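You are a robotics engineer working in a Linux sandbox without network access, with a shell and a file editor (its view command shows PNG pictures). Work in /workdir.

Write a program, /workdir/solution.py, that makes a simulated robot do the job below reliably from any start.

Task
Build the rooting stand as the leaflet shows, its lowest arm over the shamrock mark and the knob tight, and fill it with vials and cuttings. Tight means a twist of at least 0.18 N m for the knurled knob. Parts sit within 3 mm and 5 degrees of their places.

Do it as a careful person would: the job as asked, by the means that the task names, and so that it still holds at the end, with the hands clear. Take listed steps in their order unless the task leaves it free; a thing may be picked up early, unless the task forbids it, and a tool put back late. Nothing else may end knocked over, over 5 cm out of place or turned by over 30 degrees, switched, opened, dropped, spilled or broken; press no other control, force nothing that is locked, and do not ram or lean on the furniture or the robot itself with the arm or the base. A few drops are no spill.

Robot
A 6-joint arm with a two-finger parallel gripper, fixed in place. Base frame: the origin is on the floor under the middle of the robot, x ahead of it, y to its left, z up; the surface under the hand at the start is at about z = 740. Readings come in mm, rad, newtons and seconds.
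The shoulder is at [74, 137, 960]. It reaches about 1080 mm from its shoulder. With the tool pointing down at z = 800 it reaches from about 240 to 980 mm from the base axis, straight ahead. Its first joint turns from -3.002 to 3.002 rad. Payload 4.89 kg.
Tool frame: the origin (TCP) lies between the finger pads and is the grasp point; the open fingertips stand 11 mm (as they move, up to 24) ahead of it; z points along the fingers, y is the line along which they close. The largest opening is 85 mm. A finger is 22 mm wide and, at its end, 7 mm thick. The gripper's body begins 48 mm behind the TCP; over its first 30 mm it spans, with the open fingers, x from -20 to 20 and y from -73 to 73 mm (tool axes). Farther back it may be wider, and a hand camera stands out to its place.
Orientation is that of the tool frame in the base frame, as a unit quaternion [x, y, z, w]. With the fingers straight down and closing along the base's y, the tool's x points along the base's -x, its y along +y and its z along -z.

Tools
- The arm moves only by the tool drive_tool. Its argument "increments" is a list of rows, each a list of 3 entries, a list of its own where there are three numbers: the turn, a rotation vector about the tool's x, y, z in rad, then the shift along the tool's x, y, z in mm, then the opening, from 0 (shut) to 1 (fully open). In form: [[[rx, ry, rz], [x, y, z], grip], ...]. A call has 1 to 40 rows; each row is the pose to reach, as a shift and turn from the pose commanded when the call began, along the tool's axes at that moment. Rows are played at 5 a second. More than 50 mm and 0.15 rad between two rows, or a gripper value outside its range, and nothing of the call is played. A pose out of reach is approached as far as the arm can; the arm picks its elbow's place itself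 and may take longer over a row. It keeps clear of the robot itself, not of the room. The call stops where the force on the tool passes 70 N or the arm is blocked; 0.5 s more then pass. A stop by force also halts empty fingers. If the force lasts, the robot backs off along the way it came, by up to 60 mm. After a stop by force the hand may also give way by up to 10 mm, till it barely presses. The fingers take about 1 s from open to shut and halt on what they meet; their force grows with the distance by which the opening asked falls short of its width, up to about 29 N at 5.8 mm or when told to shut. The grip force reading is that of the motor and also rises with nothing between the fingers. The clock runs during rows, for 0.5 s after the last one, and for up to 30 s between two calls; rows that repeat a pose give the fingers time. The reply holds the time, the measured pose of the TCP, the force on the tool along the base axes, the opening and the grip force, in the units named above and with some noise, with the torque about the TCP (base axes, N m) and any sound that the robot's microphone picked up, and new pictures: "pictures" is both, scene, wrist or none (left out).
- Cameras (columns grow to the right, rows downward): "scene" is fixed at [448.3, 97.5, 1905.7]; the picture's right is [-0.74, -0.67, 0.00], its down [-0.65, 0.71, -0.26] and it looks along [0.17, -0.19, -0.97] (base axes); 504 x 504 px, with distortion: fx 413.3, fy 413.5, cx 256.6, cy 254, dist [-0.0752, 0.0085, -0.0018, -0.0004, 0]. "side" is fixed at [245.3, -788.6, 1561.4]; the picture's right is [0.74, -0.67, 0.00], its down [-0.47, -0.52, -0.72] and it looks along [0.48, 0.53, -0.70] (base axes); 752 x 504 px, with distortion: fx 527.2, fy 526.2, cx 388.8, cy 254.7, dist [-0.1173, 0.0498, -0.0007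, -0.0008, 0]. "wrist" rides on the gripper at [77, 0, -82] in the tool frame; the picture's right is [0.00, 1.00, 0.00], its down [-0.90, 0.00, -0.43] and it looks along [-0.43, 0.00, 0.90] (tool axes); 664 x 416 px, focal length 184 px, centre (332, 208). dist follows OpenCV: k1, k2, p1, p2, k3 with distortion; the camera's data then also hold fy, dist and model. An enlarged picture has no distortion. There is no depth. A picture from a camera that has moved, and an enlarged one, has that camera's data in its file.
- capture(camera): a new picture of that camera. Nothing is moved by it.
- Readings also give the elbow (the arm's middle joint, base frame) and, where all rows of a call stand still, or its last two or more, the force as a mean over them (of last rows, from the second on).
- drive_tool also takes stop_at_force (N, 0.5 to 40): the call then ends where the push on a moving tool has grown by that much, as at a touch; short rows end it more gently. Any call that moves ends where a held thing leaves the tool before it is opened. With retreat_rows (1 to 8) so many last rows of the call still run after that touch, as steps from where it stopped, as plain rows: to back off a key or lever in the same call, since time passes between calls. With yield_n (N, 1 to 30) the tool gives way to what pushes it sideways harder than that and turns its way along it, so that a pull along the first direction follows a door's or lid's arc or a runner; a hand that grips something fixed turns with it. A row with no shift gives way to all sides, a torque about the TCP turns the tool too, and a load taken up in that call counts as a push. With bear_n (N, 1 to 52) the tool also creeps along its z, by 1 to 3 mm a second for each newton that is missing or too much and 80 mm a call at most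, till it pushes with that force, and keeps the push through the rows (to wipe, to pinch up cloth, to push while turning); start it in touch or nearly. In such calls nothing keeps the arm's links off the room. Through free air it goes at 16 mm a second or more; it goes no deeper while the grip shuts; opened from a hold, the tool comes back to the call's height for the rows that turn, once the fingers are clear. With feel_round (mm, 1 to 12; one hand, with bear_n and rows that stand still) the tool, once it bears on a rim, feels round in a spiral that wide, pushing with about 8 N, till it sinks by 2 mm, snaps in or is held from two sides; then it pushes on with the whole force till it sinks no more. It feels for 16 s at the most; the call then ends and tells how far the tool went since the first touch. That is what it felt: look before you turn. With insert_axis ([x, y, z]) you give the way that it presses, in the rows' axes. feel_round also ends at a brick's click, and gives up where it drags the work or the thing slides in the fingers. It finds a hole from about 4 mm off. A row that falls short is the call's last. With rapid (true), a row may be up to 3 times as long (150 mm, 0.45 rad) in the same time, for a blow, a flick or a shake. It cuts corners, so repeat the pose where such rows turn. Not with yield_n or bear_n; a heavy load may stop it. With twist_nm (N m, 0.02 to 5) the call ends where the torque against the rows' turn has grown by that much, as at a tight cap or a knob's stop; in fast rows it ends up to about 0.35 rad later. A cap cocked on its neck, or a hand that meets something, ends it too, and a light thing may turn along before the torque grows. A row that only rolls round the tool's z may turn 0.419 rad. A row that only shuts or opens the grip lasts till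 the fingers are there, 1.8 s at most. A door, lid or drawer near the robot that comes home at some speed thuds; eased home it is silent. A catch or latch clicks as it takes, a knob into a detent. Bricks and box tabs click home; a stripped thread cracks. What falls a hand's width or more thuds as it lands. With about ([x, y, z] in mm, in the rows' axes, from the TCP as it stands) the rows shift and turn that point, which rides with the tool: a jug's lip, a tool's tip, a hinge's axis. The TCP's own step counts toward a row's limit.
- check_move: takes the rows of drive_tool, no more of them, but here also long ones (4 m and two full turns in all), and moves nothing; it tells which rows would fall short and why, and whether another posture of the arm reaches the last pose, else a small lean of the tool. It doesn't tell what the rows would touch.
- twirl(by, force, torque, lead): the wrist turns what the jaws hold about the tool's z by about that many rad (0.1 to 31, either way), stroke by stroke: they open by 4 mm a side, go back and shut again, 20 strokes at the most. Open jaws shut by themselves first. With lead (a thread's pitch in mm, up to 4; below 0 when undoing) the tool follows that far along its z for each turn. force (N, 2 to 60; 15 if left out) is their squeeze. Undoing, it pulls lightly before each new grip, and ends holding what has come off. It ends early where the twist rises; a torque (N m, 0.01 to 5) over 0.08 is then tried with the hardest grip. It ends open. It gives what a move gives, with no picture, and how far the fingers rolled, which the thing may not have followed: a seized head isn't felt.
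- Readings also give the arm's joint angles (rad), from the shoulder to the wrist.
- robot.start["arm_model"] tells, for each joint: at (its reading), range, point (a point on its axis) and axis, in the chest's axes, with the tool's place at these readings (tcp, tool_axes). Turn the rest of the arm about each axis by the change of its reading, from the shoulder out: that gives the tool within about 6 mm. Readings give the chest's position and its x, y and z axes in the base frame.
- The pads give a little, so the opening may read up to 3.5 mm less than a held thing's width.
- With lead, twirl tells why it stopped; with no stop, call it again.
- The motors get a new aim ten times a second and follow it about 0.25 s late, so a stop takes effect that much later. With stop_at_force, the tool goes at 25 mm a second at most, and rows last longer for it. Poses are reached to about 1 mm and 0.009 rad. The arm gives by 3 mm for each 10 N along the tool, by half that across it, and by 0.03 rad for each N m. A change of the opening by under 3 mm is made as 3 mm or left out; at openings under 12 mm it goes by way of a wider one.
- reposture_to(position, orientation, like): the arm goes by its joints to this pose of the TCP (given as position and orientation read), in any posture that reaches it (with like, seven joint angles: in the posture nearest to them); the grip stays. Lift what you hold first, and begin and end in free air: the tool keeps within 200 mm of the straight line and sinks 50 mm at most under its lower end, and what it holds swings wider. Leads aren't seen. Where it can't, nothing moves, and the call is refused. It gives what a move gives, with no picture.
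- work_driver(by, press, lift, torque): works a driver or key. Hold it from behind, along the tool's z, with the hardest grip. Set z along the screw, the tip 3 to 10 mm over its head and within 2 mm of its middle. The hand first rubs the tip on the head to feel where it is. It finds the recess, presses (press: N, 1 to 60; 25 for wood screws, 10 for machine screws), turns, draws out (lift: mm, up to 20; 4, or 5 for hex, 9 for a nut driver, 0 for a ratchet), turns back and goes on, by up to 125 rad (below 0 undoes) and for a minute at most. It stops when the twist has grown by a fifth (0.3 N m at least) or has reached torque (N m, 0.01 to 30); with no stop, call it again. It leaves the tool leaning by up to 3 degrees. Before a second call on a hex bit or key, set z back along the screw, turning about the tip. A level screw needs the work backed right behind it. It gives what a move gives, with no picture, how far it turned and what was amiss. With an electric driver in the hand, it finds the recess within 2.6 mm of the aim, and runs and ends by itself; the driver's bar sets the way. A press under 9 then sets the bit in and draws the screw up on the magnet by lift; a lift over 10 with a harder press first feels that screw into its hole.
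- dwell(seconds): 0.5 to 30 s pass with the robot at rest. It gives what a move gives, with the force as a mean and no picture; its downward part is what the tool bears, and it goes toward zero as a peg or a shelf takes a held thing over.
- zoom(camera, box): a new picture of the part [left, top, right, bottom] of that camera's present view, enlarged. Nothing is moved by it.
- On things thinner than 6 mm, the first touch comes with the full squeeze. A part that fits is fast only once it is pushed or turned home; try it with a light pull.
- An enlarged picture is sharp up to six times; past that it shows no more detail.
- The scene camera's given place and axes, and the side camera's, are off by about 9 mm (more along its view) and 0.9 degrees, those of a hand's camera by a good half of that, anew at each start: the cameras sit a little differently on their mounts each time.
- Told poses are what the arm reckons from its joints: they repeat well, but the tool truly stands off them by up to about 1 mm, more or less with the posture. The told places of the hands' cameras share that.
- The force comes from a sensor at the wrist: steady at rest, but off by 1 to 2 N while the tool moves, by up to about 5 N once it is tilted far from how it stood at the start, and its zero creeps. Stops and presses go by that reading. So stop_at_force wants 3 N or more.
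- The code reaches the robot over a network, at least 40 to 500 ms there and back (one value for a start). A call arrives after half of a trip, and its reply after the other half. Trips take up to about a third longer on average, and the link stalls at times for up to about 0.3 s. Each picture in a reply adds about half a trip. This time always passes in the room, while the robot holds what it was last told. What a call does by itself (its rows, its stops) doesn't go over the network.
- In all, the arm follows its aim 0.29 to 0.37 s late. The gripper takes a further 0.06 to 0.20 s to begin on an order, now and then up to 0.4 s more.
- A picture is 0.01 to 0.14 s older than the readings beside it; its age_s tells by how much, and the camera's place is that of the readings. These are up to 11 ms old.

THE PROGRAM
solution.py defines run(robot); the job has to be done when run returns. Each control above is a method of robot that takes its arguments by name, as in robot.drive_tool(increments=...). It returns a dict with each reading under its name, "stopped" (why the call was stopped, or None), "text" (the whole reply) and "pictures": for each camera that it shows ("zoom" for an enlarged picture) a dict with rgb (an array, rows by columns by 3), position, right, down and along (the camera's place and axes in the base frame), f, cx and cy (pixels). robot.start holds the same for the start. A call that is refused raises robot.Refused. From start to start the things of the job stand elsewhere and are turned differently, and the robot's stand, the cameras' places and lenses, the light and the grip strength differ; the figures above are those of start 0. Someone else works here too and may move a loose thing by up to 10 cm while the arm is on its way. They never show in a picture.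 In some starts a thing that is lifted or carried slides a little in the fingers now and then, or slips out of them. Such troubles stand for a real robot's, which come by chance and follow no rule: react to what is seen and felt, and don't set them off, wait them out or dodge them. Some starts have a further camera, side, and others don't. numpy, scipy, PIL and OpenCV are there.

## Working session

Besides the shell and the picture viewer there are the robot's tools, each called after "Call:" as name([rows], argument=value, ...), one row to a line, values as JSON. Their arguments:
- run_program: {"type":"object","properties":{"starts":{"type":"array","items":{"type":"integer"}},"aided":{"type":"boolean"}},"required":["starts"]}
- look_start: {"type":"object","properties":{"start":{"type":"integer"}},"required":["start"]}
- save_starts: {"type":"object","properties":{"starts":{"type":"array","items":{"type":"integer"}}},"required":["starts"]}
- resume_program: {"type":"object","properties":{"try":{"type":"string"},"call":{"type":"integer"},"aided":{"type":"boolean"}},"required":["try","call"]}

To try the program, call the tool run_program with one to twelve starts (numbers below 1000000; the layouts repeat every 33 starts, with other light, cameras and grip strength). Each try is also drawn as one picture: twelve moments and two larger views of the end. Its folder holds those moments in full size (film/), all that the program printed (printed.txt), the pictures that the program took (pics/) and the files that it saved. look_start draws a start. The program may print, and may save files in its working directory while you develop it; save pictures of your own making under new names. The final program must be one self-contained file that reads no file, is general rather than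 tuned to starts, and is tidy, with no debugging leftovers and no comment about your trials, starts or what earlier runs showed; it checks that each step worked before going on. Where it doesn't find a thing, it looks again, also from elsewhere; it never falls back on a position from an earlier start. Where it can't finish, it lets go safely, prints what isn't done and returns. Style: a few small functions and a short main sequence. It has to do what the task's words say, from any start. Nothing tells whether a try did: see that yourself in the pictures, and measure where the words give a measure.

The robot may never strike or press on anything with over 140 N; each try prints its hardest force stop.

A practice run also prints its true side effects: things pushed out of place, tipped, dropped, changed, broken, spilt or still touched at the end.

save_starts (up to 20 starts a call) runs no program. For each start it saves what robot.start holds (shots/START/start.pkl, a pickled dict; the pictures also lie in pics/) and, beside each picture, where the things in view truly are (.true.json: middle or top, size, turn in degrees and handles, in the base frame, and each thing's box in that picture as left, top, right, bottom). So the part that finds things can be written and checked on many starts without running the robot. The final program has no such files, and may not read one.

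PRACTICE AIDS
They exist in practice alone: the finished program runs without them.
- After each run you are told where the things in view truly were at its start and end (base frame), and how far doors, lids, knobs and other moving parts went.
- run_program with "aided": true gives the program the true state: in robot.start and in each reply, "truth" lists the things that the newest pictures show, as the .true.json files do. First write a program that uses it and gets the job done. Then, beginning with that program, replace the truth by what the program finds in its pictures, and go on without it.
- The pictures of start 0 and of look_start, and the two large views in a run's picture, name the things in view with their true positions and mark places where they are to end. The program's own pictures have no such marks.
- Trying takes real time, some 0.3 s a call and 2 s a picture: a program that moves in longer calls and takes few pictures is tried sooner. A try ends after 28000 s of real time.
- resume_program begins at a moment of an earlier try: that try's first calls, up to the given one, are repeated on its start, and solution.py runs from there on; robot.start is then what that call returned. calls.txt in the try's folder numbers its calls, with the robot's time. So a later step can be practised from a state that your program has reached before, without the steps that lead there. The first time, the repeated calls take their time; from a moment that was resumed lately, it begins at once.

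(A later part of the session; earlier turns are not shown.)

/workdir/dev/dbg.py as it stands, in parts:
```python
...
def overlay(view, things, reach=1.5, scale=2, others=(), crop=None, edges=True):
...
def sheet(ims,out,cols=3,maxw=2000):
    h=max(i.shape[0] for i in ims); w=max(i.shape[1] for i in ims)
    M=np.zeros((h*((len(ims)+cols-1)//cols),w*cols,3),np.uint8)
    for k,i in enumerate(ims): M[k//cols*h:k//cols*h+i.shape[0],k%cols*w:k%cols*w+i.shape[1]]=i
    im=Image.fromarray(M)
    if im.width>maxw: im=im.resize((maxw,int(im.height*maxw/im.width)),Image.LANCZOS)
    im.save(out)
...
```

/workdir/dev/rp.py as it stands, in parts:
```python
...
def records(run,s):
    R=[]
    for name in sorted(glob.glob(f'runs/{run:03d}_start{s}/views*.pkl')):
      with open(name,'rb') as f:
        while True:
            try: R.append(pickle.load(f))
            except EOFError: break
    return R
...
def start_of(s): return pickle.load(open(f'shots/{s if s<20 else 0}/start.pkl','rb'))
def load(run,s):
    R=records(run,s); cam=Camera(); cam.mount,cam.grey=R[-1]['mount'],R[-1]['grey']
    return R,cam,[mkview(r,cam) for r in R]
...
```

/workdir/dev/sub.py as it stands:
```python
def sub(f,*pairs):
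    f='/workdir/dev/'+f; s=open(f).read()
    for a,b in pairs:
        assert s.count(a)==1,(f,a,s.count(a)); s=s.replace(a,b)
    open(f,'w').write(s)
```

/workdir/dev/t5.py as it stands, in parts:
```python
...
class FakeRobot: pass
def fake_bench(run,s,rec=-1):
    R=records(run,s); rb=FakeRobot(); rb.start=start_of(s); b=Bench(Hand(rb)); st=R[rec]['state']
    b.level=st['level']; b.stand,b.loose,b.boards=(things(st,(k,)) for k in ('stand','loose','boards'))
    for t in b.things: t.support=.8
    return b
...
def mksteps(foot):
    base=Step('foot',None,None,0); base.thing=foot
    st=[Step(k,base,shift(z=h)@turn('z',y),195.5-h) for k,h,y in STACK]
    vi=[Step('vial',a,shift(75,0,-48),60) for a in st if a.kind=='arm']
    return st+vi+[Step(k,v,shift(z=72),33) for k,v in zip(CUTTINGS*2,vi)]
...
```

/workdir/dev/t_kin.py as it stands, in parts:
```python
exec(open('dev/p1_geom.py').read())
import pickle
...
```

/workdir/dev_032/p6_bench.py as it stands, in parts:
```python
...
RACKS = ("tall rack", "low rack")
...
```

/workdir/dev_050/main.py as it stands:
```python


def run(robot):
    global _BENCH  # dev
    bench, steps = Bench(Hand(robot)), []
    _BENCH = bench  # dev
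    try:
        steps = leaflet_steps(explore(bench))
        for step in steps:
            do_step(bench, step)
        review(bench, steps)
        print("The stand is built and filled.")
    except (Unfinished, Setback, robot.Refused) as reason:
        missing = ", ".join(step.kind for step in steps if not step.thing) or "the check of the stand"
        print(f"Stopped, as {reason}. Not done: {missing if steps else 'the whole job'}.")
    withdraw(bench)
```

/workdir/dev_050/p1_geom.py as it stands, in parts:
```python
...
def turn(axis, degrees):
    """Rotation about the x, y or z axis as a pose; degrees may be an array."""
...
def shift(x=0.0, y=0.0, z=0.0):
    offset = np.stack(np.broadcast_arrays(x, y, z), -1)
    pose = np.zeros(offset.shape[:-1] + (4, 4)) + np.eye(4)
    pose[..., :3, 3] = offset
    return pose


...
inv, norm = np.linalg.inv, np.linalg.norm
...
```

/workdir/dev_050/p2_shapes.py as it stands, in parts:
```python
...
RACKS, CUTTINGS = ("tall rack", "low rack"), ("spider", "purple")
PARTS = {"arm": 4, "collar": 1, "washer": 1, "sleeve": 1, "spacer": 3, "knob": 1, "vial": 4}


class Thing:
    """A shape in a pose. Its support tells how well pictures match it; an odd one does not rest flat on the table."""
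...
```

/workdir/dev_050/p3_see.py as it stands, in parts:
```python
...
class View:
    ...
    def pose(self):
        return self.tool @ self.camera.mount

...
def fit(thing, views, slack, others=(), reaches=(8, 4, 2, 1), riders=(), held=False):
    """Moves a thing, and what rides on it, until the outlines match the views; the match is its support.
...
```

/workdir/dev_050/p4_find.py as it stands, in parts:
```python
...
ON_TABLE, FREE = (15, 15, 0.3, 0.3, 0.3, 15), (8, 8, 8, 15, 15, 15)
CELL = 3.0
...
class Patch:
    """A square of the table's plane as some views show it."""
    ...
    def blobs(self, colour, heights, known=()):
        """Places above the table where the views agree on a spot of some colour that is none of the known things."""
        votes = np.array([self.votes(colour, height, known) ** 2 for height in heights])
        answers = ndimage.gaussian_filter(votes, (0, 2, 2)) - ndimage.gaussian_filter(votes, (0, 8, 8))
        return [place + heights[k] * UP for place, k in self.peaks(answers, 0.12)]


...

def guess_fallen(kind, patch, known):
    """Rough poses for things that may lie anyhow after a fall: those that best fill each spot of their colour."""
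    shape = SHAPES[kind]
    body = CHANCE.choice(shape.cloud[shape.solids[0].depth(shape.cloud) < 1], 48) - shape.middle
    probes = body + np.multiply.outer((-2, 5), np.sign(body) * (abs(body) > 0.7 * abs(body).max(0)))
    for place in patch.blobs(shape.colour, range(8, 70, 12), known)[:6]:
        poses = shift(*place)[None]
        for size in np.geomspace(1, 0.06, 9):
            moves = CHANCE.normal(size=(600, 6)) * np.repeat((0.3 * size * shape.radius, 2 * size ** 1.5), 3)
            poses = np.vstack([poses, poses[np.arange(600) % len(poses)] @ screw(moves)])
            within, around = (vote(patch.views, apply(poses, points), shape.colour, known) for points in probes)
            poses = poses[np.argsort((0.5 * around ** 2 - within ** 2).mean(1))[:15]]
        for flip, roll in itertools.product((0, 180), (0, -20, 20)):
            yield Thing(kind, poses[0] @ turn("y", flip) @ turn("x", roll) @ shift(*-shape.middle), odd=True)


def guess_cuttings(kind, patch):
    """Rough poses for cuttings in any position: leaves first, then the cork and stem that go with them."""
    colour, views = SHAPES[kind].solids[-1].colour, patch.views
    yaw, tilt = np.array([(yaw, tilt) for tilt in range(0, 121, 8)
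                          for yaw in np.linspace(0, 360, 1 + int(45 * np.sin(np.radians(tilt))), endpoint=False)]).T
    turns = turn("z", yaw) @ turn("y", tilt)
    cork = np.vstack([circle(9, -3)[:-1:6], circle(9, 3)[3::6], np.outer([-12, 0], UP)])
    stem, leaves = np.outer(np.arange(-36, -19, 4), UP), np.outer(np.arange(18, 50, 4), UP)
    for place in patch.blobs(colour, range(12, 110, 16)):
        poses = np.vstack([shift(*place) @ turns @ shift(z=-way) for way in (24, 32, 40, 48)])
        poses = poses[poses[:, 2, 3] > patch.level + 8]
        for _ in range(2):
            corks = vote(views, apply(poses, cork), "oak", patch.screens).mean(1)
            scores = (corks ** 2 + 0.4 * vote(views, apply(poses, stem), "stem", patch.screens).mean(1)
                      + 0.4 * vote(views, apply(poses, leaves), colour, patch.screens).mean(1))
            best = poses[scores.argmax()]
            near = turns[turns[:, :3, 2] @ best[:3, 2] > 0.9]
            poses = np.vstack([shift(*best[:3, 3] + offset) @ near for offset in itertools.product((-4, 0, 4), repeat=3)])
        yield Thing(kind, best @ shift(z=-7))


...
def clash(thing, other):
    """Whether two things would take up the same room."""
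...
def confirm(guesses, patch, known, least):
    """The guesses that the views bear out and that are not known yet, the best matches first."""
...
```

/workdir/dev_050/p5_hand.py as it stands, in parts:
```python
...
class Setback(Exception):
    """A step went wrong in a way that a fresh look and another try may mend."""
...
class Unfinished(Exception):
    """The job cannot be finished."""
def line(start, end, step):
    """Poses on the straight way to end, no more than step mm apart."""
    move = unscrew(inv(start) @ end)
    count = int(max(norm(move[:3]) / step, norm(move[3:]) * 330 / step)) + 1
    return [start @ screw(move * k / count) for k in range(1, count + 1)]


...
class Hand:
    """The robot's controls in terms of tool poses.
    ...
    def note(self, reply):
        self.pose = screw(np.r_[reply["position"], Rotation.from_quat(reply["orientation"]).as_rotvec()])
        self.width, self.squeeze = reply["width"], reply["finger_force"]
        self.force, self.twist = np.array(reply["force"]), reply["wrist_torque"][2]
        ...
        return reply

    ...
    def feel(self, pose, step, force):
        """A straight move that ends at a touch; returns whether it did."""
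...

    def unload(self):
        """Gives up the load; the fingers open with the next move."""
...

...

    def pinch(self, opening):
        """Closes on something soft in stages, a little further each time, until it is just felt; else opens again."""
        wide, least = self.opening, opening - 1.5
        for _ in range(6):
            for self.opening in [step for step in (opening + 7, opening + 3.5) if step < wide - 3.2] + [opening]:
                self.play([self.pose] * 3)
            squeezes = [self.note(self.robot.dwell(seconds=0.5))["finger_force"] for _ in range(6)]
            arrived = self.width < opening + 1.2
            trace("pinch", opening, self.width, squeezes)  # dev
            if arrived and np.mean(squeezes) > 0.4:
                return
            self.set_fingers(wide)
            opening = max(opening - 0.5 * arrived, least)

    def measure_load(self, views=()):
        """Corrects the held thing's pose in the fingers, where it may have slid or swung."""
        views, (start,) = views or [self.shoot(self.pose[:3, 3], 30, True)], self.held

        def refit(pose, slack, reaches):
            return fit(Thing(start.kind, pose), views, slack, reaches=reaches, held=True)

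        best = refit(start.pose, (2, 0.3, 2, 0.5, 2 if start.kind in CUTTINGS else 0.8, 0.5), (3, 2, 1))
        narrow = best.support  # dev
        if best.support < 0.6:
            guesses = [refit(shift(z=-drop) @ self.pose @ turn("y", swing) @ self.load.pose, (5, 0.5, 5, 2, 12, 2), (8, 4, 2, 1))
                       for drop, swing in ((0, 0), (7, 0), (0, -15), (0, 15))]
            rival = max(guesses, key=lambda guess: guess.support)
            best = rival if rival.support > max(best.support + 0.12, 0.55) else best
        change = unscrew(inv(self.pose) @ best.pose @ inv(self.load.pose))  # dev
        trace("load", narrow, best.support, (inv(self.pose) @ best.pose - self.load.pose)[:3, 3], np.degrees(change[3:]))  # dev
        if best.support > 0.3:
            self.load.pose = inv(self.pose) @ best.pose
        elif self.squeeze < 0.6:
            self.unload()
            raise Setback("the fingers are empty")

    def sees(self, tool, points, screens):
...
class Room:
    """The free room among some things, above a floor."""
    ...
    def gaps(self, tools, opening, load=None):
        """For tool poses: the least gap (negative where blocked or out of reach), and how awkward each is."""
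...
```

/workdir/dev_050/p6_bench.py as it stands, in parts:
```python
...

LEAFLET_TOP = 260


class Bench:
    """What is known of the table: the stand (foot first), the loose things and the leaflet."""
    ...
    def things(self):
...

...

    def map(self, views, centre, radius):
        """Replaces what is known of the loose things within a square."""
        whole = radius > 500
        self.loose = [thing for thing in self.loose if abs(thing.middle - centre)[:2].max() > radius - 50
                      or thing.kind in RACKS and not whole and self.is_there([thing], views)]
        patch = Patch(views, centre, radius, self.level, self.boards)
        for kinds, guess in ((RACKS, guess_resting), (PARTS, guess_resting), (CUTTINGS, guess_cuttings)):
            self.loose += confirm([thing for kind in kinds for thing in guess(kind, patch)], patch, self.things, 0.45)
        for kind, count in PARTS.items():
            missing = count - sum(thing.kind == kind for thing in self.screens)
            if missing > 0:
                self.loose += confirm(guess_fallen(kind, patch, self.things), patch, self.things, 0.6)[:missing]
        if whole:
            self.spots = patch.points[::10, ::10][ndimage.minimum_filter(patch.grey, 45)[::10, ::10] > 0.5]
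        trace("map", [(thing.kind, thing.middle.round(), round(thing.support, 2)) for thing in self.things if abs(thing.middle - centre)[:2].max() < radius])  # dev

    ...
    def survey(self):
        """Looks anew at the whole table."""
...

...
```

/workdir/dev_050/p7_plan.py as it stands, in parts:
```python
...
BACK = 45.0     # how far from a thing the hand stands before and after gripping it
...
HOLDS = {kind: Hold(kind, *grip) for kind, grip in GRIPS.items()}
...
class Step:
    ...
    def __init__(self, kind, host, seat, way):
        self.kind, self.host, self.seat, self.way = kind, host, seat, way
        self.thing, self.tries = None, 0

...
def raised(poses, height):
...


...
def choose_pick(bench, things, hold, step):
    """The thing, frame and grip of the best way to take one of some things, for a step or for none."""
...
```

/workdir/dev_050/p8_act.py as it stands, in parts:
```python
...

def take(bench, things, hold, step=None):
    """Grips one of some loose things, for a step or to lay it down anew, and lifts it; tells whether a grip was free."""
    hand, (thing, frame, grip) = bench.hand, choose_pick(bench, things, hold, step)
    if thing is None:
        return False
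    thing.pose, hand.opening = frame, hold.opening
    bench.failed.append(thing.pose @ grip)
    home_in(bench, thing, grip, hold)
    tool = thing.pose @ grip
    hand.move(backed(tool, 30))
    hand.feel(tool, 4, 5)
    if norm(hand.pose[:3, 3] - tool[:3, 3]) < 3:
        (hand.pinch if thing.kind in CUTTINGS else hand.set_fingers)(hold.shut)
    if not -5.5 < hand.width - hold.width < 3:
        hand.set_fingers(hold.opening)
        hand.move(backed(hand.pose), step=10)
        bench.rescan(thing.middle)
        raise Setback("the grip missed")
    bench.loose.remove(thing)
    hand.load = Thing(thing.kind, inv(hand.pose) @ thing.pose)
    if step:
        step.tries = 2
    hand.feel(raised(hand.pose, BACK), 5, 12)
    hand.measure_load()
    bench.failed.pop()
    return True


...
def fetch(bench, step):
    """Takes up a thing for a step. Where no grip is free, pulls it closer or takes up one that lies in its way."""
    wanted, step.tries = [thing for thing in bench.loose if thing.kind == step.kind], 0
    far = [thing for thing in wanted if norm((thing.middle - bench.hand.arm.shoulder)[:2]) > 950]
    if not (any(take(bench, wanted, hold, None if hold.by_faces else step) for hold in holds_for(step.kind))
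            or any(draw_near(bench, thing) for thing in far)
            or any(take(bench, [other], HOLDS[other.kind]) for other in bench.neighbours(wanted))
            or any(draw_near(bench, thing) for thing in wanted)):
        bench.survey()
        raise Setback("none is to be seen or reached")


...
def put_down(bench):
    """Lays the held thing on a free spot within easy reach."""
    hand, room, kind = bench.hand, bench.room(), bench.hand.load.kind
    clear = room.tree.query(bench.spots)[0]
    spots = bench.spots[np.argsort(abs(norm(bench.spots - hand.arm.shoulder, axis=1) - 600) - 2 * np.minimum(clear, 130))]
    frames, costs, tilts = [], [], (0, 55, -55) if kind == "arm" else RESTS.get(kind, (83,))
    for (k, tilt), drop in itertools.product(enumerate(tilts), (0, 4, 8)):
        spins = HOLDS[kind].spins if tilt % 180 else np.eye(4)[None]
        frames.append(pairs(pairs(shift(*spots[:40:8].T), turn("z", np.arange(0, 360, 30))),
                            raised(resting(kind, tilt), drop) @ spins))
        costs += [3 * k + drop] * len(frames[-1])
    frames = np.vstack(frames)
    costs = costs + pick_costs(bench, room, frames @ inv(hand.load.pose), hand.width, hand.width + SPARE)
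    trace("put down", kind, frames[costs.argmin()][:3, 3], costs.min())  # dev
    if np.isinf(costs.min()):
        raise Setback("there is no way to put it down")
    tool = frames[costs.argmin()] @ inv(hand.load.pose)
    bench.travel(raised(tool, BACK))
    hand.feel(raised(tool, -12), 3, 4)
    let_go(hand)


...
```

View /workdir/pics/a.png

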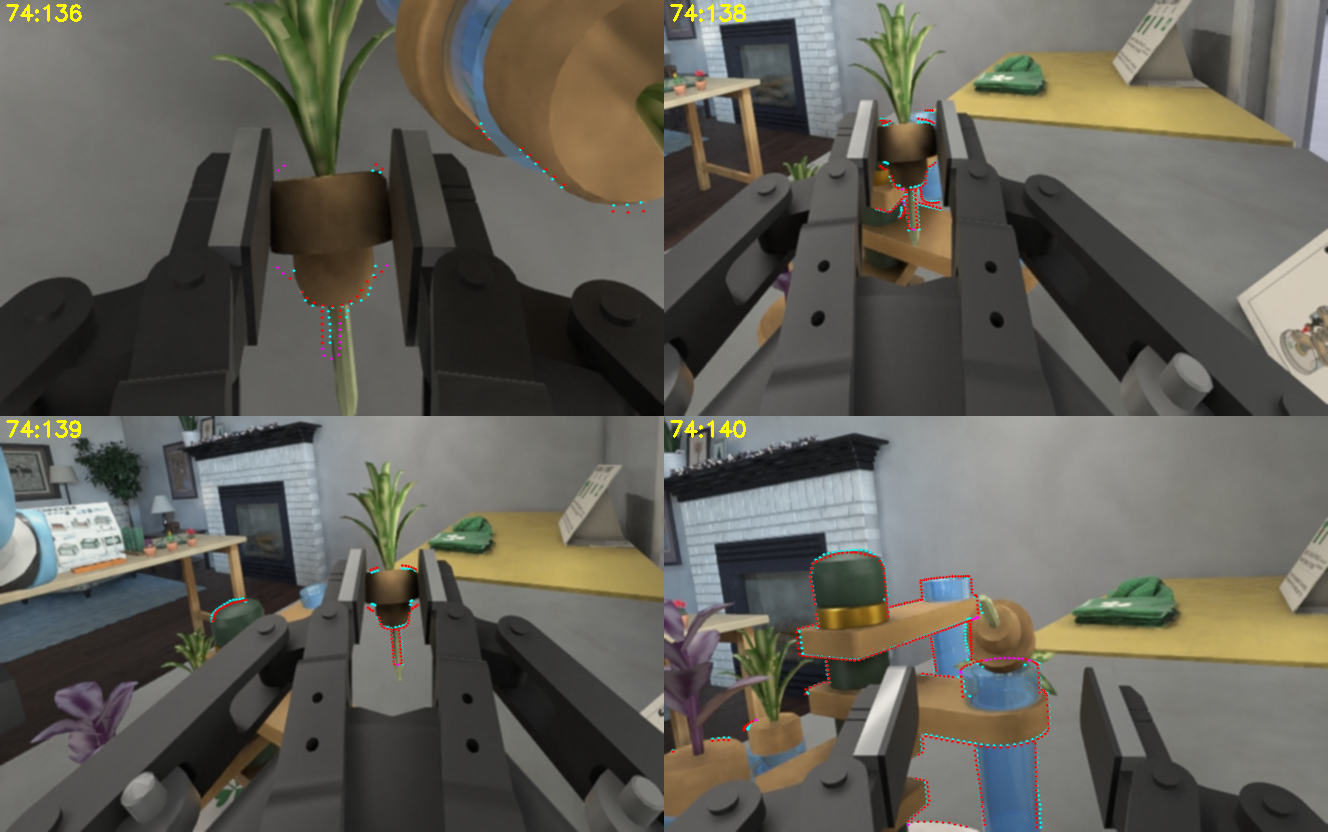

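```bash
cd /workdir && python3 - <<'E'
exec(open('dev/sub.py').read())
sub('p5_hand.py',
('''    def pinch(self, opening):''','''    def mean_squeeze(self):
        return np.mean([self.note(self.robot.dwell(seconds=0.5))["finger_force"] for _ in range(6)])

    def pinch(self, opening):'''),
('''            squeezes = [self.note(self.robot.dwell(seconds=0.5))["finger_force"] for _ in range(6)]
            arrived = self.width < opening + 1.2
            trace("pinch", opening, self.width, squeezes)  # dev
            if arrived and np.mean(squeezes) > 0.4:
''','''            felt, arrived = self.mean_squeeze() > 0.4, self.width < opening + 1.2
            trace("pinch", opening, self.width, felt)  # dev
            if felt and arrived:
'''),
('''        if best.support < 0.6:
''','''        if best.support < (0.8 if start.kind in CUTTINGS else 0.6):
'''),
('''((0, 0), (7, 0), (0, -15), (0, 15))]''','''((0, 0), (7, 0), (0, -15), (0, 15), (0, -30), (0, 30))]'''),
('''        if best.support > 0.3:
            self.load.pose = inv(self.pose) @ best.pose
        elif self.squeeze < 0.6:
            self.unload()
            raise Setback("the fingers are empty")
''','''        doubtful = best.support < 0.5 or norm(best.middle - start.middle) > 8
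        if doubtful and self.squeeze < 0.6 and self.mean_squeeze() < 0.25:
            self.unload()
            raise Setback("the fingers are empty")
        if best.support > 0.3:
            self.load.pose = inv(self.pose) @ best.pose
'''))
sub('p6_bench.py',
('''            self.spots = patch.points[::10, ::10][ndimage.minimum_filter(patch.grey, 45)[::10, ::10] > 0.5]
''','''            inland = CELL * ndimage.distance_transform_edt(ndimage.binary_fill_holes(patch.table))[::10, ::10]
            self.spots = patch.points[::10, ::10][inland > min(230, 0.7 * inland.max())]
'''))
sub('p8_act.py',
('''def take(bench, things, hold, step=None):''','''def lift(bench):
    """Raises the gripped thing, first drawing it aside where something overhangs it."""
    hand, room = bench.hand, Room(bench.hand.arm, bench.things, bench.level - 50)

    def tightness(aside):
        path = np.array([*line(hand.pose, aside, 8), *line(aside, raised(aside, BACK), 8)])
        return ((-room.gaps(path, hand.width, hand.load)[0]).clip(0, 20) ** 2).sum()

    asides = [shift(*turn("z", way)[:2, 0] * length, 4) @ hand.pose for length in (20, 40, 60) for way in range(0, 360, 30)]
    aside = min([hand.pose, *asides], key=lambda pose: tightness(pose) + norm(pose - hand.pose) / 2)
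    if aside is not hand.pose:
        trace("aside", (aside - hand.pose)[:3, 3], tightness(hand.pose), tightness(aside))  # dev
        hand.feel(aside, 4, 8)
    hand.feel(raised(hand.pose, BACK), 5, 12)


def take(bench, things, hold, step=None):'''),
('''    hand.feel(raised(hand.pose, BACK), 5, 12)
    hand.measure_load()''','''    lift(bench)
    hand.measure_load()'''),
('''    clear = room.tree.query(bench.spots)[0]
    spots = bench.spots[np.argsort(abs(norm(bench.spots - hand.arm.shoulder, axis=1) - 600) - 2 * np.minimum(clear, 130))]
''','''    clear, reach = room.tree.query(bench.spots)[0], norm(bench.spots - hand.arm.shoulder, axis=1)
    spots = bench.spots[np.argsort(abs(reach - 640) + norm(bench.spots - hand.pose[:3, 3], axis=1) / 8 - 3 * np.minimum(clear, 130))]
'''))
E
cat > dev/t45.py <<'E'
exec(open('dev/t5.py').read())
np.set_printoptions(precision=0,suppress=True,linewidth=200)
trace=lambda *a: print(*a)
# lift at every recorded pick of run 50
for s in (4,37,35,52,36,67,70,72,74,75,80,85):
    R=records(50,s); prev=None
    for n,r in enumerate(R):
        if r['load'] and not (prev and prev['load']):
            b=Bench.__new__(Bench); rb=FakeRobot(); rb.start=start_of(s); b.hand=h=Hand(rb); st=r['state']
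            b.level=st['level']; b.stand,b.loose,b.boards=(things(st,(k,)) for k in ('stand','loose','boards'))
            h.pose=raised(r['tool'],-45); h.width=r['width']; h.load=Thing(*r['load']); h.feel=lambda *a: None
            trace=lambda *a: print(s,n,r['load'][0],*a)
            t0=time.time(); lift(b)
        prev=r
print(time.time()-t0)
E
python3 dev/t45.py
```

```text
4 133 purple aside [10. 17.  4.] 85.71604311594801 6.063690744566024
37 127 purple aside [ 0. 20.  4.] 64.35378317663779 3.627257204486748
35 127 spider aside [10. 17.  4.] 26.987793533630622 0.0
52 120 spider aside [20.  0.  4.] 29.076973694915928 0.0
52 139 spider aside [-10.  17.   4.] 17.970447723595765 0.0
67 140 spider aside [-17.  10.   4.] 40.52039899375067 5.116404999444576
70 135 purple aside [10. 17.  4.] 89.39092727171492 5.331455701284227
72 135 purple aside [ 17. -10.   4.] 68.15054062880047 0.07388688405032409
74 136 spider aside [-17.  10.   4.] 125.88419920423333 15.23268278429724
75 120 spider aside [-20.   0.   4.] 71.38610077450039 0.0
80 106 vial aside [-17. -10.   4.] 31.024815789707297 0.0
85 129 spider aside [20.  0.  4.] 25.677794111214673 0.0
85 143 spider aside [-20.   0.   4.] 40.49024338599858 5.071232589178869
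0.1665349006652832
```

```bash
cd /workdir && cat >> dev/t45.py <<'E'
E
python3 - <<'E'
s=open('/workdir/dev/t45.py').read()
s=s.replace("t0=time.time(); lift(b)","t0=time.time(); P=np.array([h.pose,*line(h.pose,raised(h.pose,45),8)]); g=Room(h.arm,b.things,b.level-50).gaps(P,h.width,h.load)[0]; g2=Room(h.arm,b.stand,b.level-50).gaps(P,h.width,h.load)[0]\n            if g.min()<0: print(s,n,r['load'][0],g,g2)")
open('/workdir/dev/t46.py','w').write(s)
E
python3 dev/t46.py
```

```text
4 133 purple [-4. -4. -4. -4. -4.  2.  6.] [39. 46. 54. 61. 69. 76. 84.]
4 146 purple [-4. -3. -2. -2. -2. -1.  1.] [48. 55. 63. 70. 78. 85. 93.]
37 127 purple [-4. -4. -4. -3. -3.  2.  6.] [39. 47. 54. 62. 69. 77. 84.]
37 140 purple [-4. -3. -1. -1. -2. -1.  1.] [47. 54. 62. 69. 77. 84. 92.]
35 127 spider [-4. -3. -2.  4.  7. 14. 18.] [25. 32. 39. 55. 53. 51. 49.]
35 141 spider [-5. -5. -4. -5. -4. -4.  1.] [37. 45. 52. 60. 67. 75. 82.]
52 120 spider [-3. -3. -3. -2.  5.  6. 10.] [42. 50. 57. 65. 72. 80. 87.]
52 139 spider [-4. -2.  1.  5.  8. 13. 16.] [25. 22. 19. 18. 17. 16. 16.]
36 156 purple [-4. -4. -3. -2. -3. -3. -3.] [43. 51. 58. 66. 73. 81. 88.]
67 133 purple [-4. -4. -0.  3.  9. 14. 20.] [43. 51. 58. 66. 73. 81. 88.]
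67 140 spider [-4. -4. -4. -0.  5. 12. 16.] [42. 50. 57. 65. 72. 80. 87.]
70 135 purple [-4. -5. -4. -4. -4.  3.  6.] [39. 47. 54. 62. 69. 77. 84.]
70 148 purple [-3. -3. -2. -2. -2. -2.  1.] [48. 55. 63. 70. 78. 85. 93.]
72 135 purple [-5. -5. -4. -2.  3. 10. 14.] [-5. -5. -4. -2.  3. 10. 14.]
74 136 spider [-4. -5. -4. -4. -4. -4. -4.] [-4. -5. -4. -4. -4. -4. -4.]
75 120 spider [-4. -5. -4. -4. -3.  4.  8.] [41. 48. 56. 63. 71. 78. 86.]
80 106 vial [-2. -2. -2. -2. -2. -1.  5.] [42. 50. 57. 65. 72. 80. 87.]
80 127 spider [-3. -4.  2.  1.  1.  2.  4.] [44. 51. 59. 66. 74. 81. 89.]
85 129 spider [-3. -3. -3. -2.  5.  6. 10.] [43. 50. 58. 65. 73. 80. 88.]
85 143 spider [-4. -4. -2.  1.  5.  8. 13.] [23. 22. 19. 17. 16. 15. 14.]
0.022193193435668945
```

```bash
cd /workdir && python3 - <<'E'
import re
f='/workdir/dev/p8_act.py'; s=open(f).read()
a=s.index('def lift(bench):'); b=s.index('def take(')
s=s[:a]+'''def lift(bench):
    """Raises the gripped thing, first drawing it aside where the stand overhangs it."""
    hand = bench.hand
    stand, everything = (Room(hand.arm, things, bench.level - 50) for things in (bench.stand, bench.things))

    def tightness(aside, room):
        path = np.array([*line(hand.pose, aside, 8), *line(aside, raised(aside, BACK), 8)])
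        return ((-room.gaps(path, hand.width, hand.load)[0]).clip(0, 20) ** 2).sum() + norm(aside - hand.pose) / 2

    if tightness(hand.pose, stand) > 20:
        asides = [shift(*turn("z", way)[:2, 0] * length, 4) @ hand.pose for length in (0, 20, 40, 60) for way in range(0, 360, 30)]
        trace("aside", min(asides, key=lambda aside: tightness(aside, everything))[:3, 3] - hand.pose[:3, 3])  # dev
        hand.feel(min(asides, key=lambda aside: tightness(aside, everything)), 4, 8)
    hand.feel(raised(hand.pose, BACK), 5, 12)


'''+s[b:]
open(f,'w').write(s)
E
python3 dev/t45.py
cat > dev/t47.py <<'E'
exec(open('dev/t5.py').read())
np.set_printoptions(precision=1,suppress=True,linewidth=200)
R,cam,V=load(50,74); b=fake_bench(50,74,145); b.hand.camera=cam
for n in range(140,152): print(n,R[n]['tool'][:3,3],R[n]['pic']['f'])
views=V[145:149]; c=np.array([667,187,b.level]); P=Patch(views,c,210,b.level,b.boards)
Patch.blobs0=Patch.blobs
Patch.blobs=lambda self,col,h,known=(): Patch.blobs0(self,col,range(12,230,16),known)
G=list(guess_cuttings('spider',P))
for g in G:
    fit(g,views,FREE,b.things,(10,5,2,1)); print(g.pose[:3,3],g.pose[:3,2],g.support,[o.kind for o in b.things if clash(g,o)])
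sheet([overlay(v,G,1.5,1,G) for v in views],'pics/a.png',2)
E
python3 dev/t47.py
```

```text
72 135 purple aside [ 17. -10.   4.]
74 136 spider aside [-17.  10.   4.]
0.02098870277404785
140 [695.8 129.  895.9] 458.5
141 [ 650.8  113.7 1022.5] 714.3
142 [ 661.7  207.7 1042.3] 711.6
143 [ 643.5  179.3 1042.2] 712.2
144 [ 672.9  161.6 1042.4] 712.9
145 [641.9  67.4 978.3] 343.2
146 [644.1 266.6 993.8] 343.7
147 [585.6 161.7 993.5] 343.2
148 [690.  103.5 993.2] 343.2
149 [ 507.1 -174.8 1109.3] 305.5
150 [ 529.2  104.8 1111.2] 305.5
151 [ 389.4  349.6 1109.7] 305.5
[518.6 189.7 840.1] [-0.   0.1  1. ] 0.5897871894388995 ['vial', 'spider']
[667.8 185.  912. ] [-0.3  0.8 -0.5] 0.8760068674959407 []
[601.2 234.1 913.7] [-0.4 -0.9  0. ] 0.27586940847625263 ['arm']
[435.8  71.1 744.2] [0.5 0.7 0.4] 0.0 []
[577.8 154.8 897.9] [-0.6 -0.4  0.7] 0.4031436802314956 []
[650.4 235.4 867.5] [-0.   0.8 -0.6] 0.14101595690110358 []
```

View /workdir/pics/a.png

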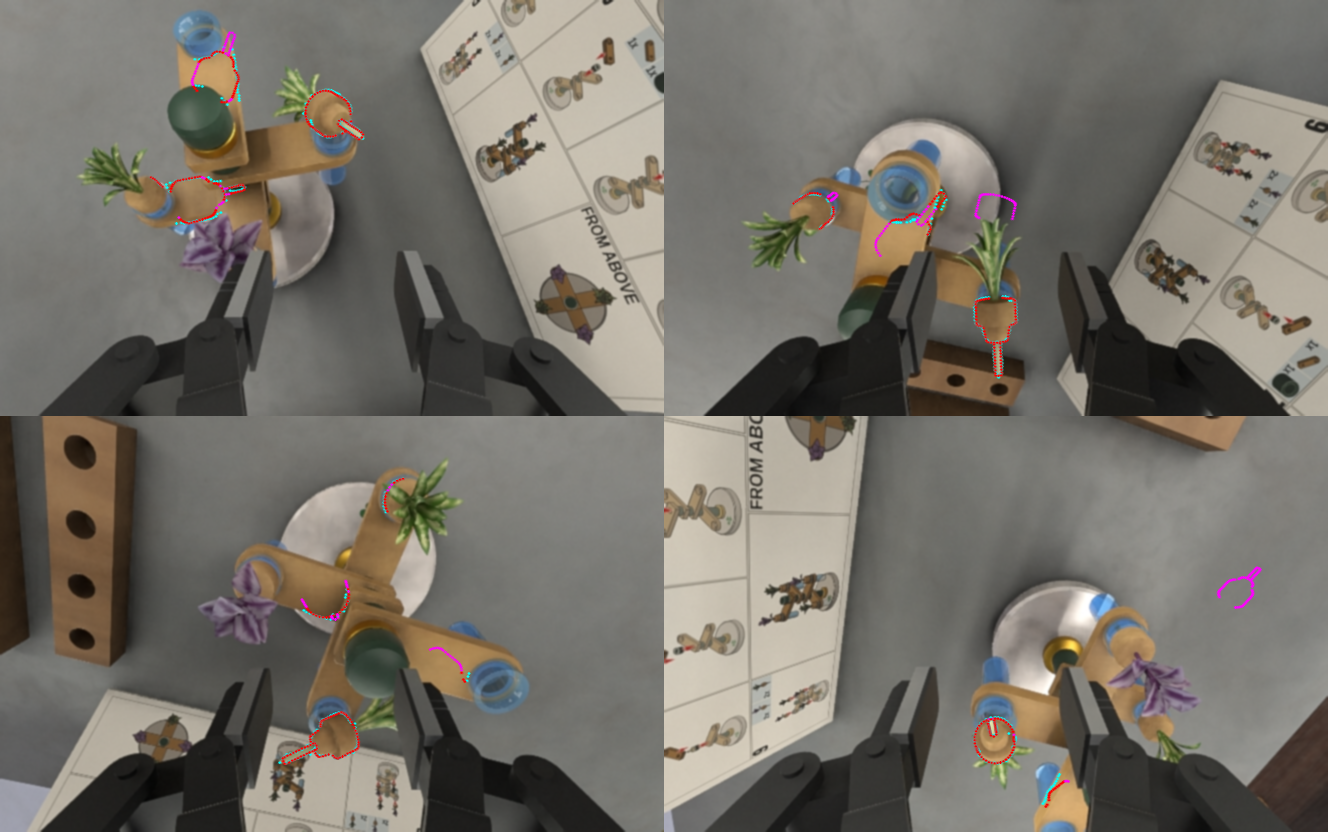

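```bash
cd /workdir && python3 - <<'E'
exec(open('dev/sub.py').read())
sub('p1_geom.py',
('''PARTS = {"arm": 4, "collar": 1, "washer": 1, "sleeve": 1, "spacer": 3, "knob": 1, "vial": 4}
''','''PARTS = {"arm": 4, "collar": 1, "washer": 1, "sleeve": 1, "spacer": 3, "knob": 1, "vial": 4}
COUNTS = {**PARTS, "spider": 2, "purple": 2}
''')) if 'PARTS = ' in open('dev/p1_geom.py').read() else sub('p2_shapes.py',
('''PARTS = {"arm": 4, "collar": 1, "washer": 1, "sleeve": 1, "spacer": 3, "knob": 1, "vial": 4}
''','''PARTS = {"arm": 4, "collar": 1, "washer": 1, "sleeve": 1, "spacer": 3, "knob": 1, "vial": 4}
COUNTS = {**PARTS, "spider": 2, "purple": 2}
'''))
sub('p4_find.py',
('def guess_fallen(kind, patch, known):','def guess_fallen(kind, patch, heights, known):'),
('patch.blobs(shape.colour, range(8, 70, 12), known)[:6]','patch.blobs(shape.colour, heights, known)[:6]'),
('def guess_cuttings(kind, patch):','def guess_cuttings(kind, patch, heights=range(12, 110, 16), known=()):'),
('patch.blobs(colour, range(12, 110, 16)):','patch.blobs(colour, heights, known):'))
sub('p6_bench.py',
('''        for kind, count in PARTS.items():
            missing = count - sum(thing.kind == kind for thing in self.screens)
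            if missing > 0:
                self.loose += confirm(guess_fallen(kind, patch, self.things), patch, self.things, 0.6)[:missing]
''','''        for heights, kind in itertools.product((range(8, 70, 12), range(70, 220, 14)), COUNTS):
            missing = COUNTS[kind] - sum(thing.kind == kind for thing in self.screens)
            if missing > 0:
                guesses = (guess_cuttings if kind in CUTTINGS else guess_fallen)(kind, patch, heights, self.things)
                self.loose += confirm(guesses, patch, self.things, 0.6)[:missing]
'''))
E
cat > dev/t47.py <<'E'
exec(open('dev/t5.py').read())
np.set_printoptions(precision=1,suppress=True,linewidth=200)
R,cam,V=load(50,74); b=fake_bench(50,74,145); b.hand.camera=cam
trace=lambda *a: print(*[x for x in a if not isinstance(x,list)])
t0=time.time(); b.map(V[145:149],np.array([667,187,b.level]),210); print(time.time()-t0,[(t.kind,t.middle,t.support) for t in b.loose])
t0=time.time(); b.map(V[149:162],b.centre*0+[650,0,b.level],720); print(time.time()-t0,[(t.kind,t.middle,t.support) for t in b.loose])
steps=mksteps(b.stand[0])
for s,t in zip(steps,b.stand[1:]): s.thing=t
print(choose_pick(b,[t for t in b.loose if t.kind=='spider'],HOLDS['spider'],steps[17])[0])
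print(len(b.spots))
E
python3 dev/t47.py; cat dev/t39.py
```

```text
map
6.073728799819946 [('tall rack', array([ 655.2, -165. ,  761.1]), 0.8), ('low rack', array([654.8, -60.1, 755.8]), 0.8), ('purple', array([ 458.1, -225.6,  755.7]), 0.8), ('purple', array([ 457.8, -199.8,  804.9]), 0.8), ('spider', array([662.7, 199.1, 903. ]), np.float64(0.8688074283707287))]
map
47.041595697402954 [('tall rack', array([ 655.2, -164.9,  760.9]), np.float64(0.941971726177567)), ('low rack', array([655.3, -59.7, 755.6]), np.float64(0.8352770377570972)), ('purple', array([ 458.1, -224.3,  765.4]), np.float64(0.7720488614036786)), ('purple', array([ 456.3, -188.4,  814.9]), np.float64(0.48191910474915384)), ('spider', array([662.1, 199.8, 902.7]), np.float64(0.8460346496492953))]
choice spider [662. 200. 903.] cost 13.296893374041385 grip 1.1266666666666667 place inf tilt 108 at [-17.   0.   5.]
<__main__.Thing object at 0x7f6c0aa8e2e0>
665
exec(open('dev/t5.py').read().split('STACK=')[0])
import collections
for a in sys.argv[1:]:
    run,s=map(int,a.split(':')); R=records(run,s)
    n=next(k for k,r in enumerate(R) if r['state'] and r['state']['loose']); B=fake_bench(run,s,n); old=B.loose
    B.centre=np.r_[np.mean([t.middle for t in old],0)[:2],B.level]
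    cam=B.hand.camera; cam.mount,cam.grey=R[n]['mount'],R[n]['grey']; V=[mkview(r,cam) for r in R[:n]]
    t0=time.time(); B.loose=[]; B.map(V,B.centre,720); T=truth(s)
    c=collections.Counter(t.kind for t in B.loose); want={**PARTS,'spider':2,'purple':2,'tall rack':1,'low rack':1}
    err=[(t.kind,round(float(min(norm(t.middle[:2]-x['centre'][:2]) for x in T)),1),round(float(t.support),2)) for t in B.loose]
    print(s,'%.0fs'%(time.time()-t0),{k:c[k] for k in want if c[k]!=want[k]},[e for e in err if 'rack' in e[0] or e[1]>4.5 or e[2]<.6],flush=True)
```

```bash
cd /workdir && python3 - <<'E'
exec(open('dev/sub.py').read())
sub('p6_bench.py',
('''            missing = COUNTS[kind] - sum(thing.kind == kind for thing in self.screens)
            if missing > 0:
                guesses = (guess_cuttings if kind in CUTTINGS else guess_fallen)(kind, patch, heights, self.things)
                self.loose += confirm(guesses, patch, self.things, 0.6)[:missing]
''','''            if self.missing(kind) > 0:
                guesses = (guess_cuttings if kind in CUTTINGS else guess_fallen)(kind, patch, heights, self.things)
                self.loose += confirm(guesses, patch, self.things, SURE)[:self.missing(kind)]
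        self.loose = [thing for thing in self.loose
                      if thing.kind in RACKS or thing.support > SURE or self.missing(thing.kind) > 0]
'''),
('''    def map(self, views, centre, radius):''','''    def missing(self, kind):
        """How many things of a kind are not surely accounted for."""
        sure = [*self.stand, *self.hand.held, *(thing for thing in self.loose if thing.support > SURE)]
        return COUNTS[kind] - sum(thing.kind == kind for thing in sure)

    def map(self, views, centre, radius):'''),
('''LEAFLET_TOP = 260
''','''LEAFLET_TOP = 260
SURE = 0.6      # the support above which a thing is surely there
'''))
sub('p7_plan.py',('self.thing, self.tries = None, 0','self.thing, self.tries, self.searches = None, 0, 0'))
sub('p8_act.py',('''        bench.survey()
        raise Setback("none is''','''        step.searches += 1
        if step.searches > 5:
            raise Unfinished(f"no {step.kind} is to be seen or reached")
        bench.survey()
        raise Setback("none is'''))
E
python3 dev/t47.py; python3 dev/t39.py 50:4 50:35 50:80 50:72 & sleep 1; wait; ./mk.sh main.py
```

```text
map
5.977051019668579 [('tall rack', array([ 655.2, -165. ,  761.1]), 0.8), ('low rack', array([654.8, -60.1, 755.8]), 0.8), ('purple', array([ 458.1, -225.6,  755.7]), 0.8), ('purple', array([ 457.8, -199.8,  804.9]), 0.8), ('spider', array([662.7, 199.1, 903. ]), np.float64(0.8688074283707287))]
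map
44.710047006607056 [('tall rack', array([ 655.2, -164.9,  760.9]), np.float64(0.941971726177567)), ('low rack', array([655.3, -59.7, 755.6]), np.float64(0.8352770377570972)), ('purple', array([ 458.1, -224.3,  765.4]), np.float64(0.7720488614036786)), ('spider', array([662.1, 199.8, 902.7]), np.float64(0.8460346496492953))]
choice spider [662. 200. 903.] cost 13.296893374041385 grip 1.1266666666666667 place inf tilt 108 at [-17.   0.   5.]
<__main__.Thing object at 0x7fdd0b60e350>
665
4 43s {} [('tall rack', 72.8, 0.94), ('low rack', 39.6, 0.89), ('knob', 120.3, 0.92), ('vial', 118.8, 0.87), ('purple', 166.7, 0.88), ('spider', 196.6, 0.82)]
35 37s {} [('tall rack', 148.1, 0.87), ('low rack', 169.7, 0.82), ('vial', 70.9, 0.85), ('knob', 126.7, 0.84), ('purple', 128.4, 0.87), ('spider', 202.3, 0.83)]
80 38s {} [('tall rack', 100.4, 0.9), ('low rack', 96.9, 0.85), ('vial', 140.4, 0.93), ('knob', 92.9, 0.88), ('purple', 76.6, 0.83), ('spider', 236.4, 0.84)]
72 38s {} [('tall rack', 199.8, 0.91), ('low rack', 109.0, 0.83), ('vial', 141.5, 0.83), ('knob', 289.9, 0.82), ('spider', 93.9, 0.87), ('purple', 153.1, 0.84)]
1692 solution.py
```

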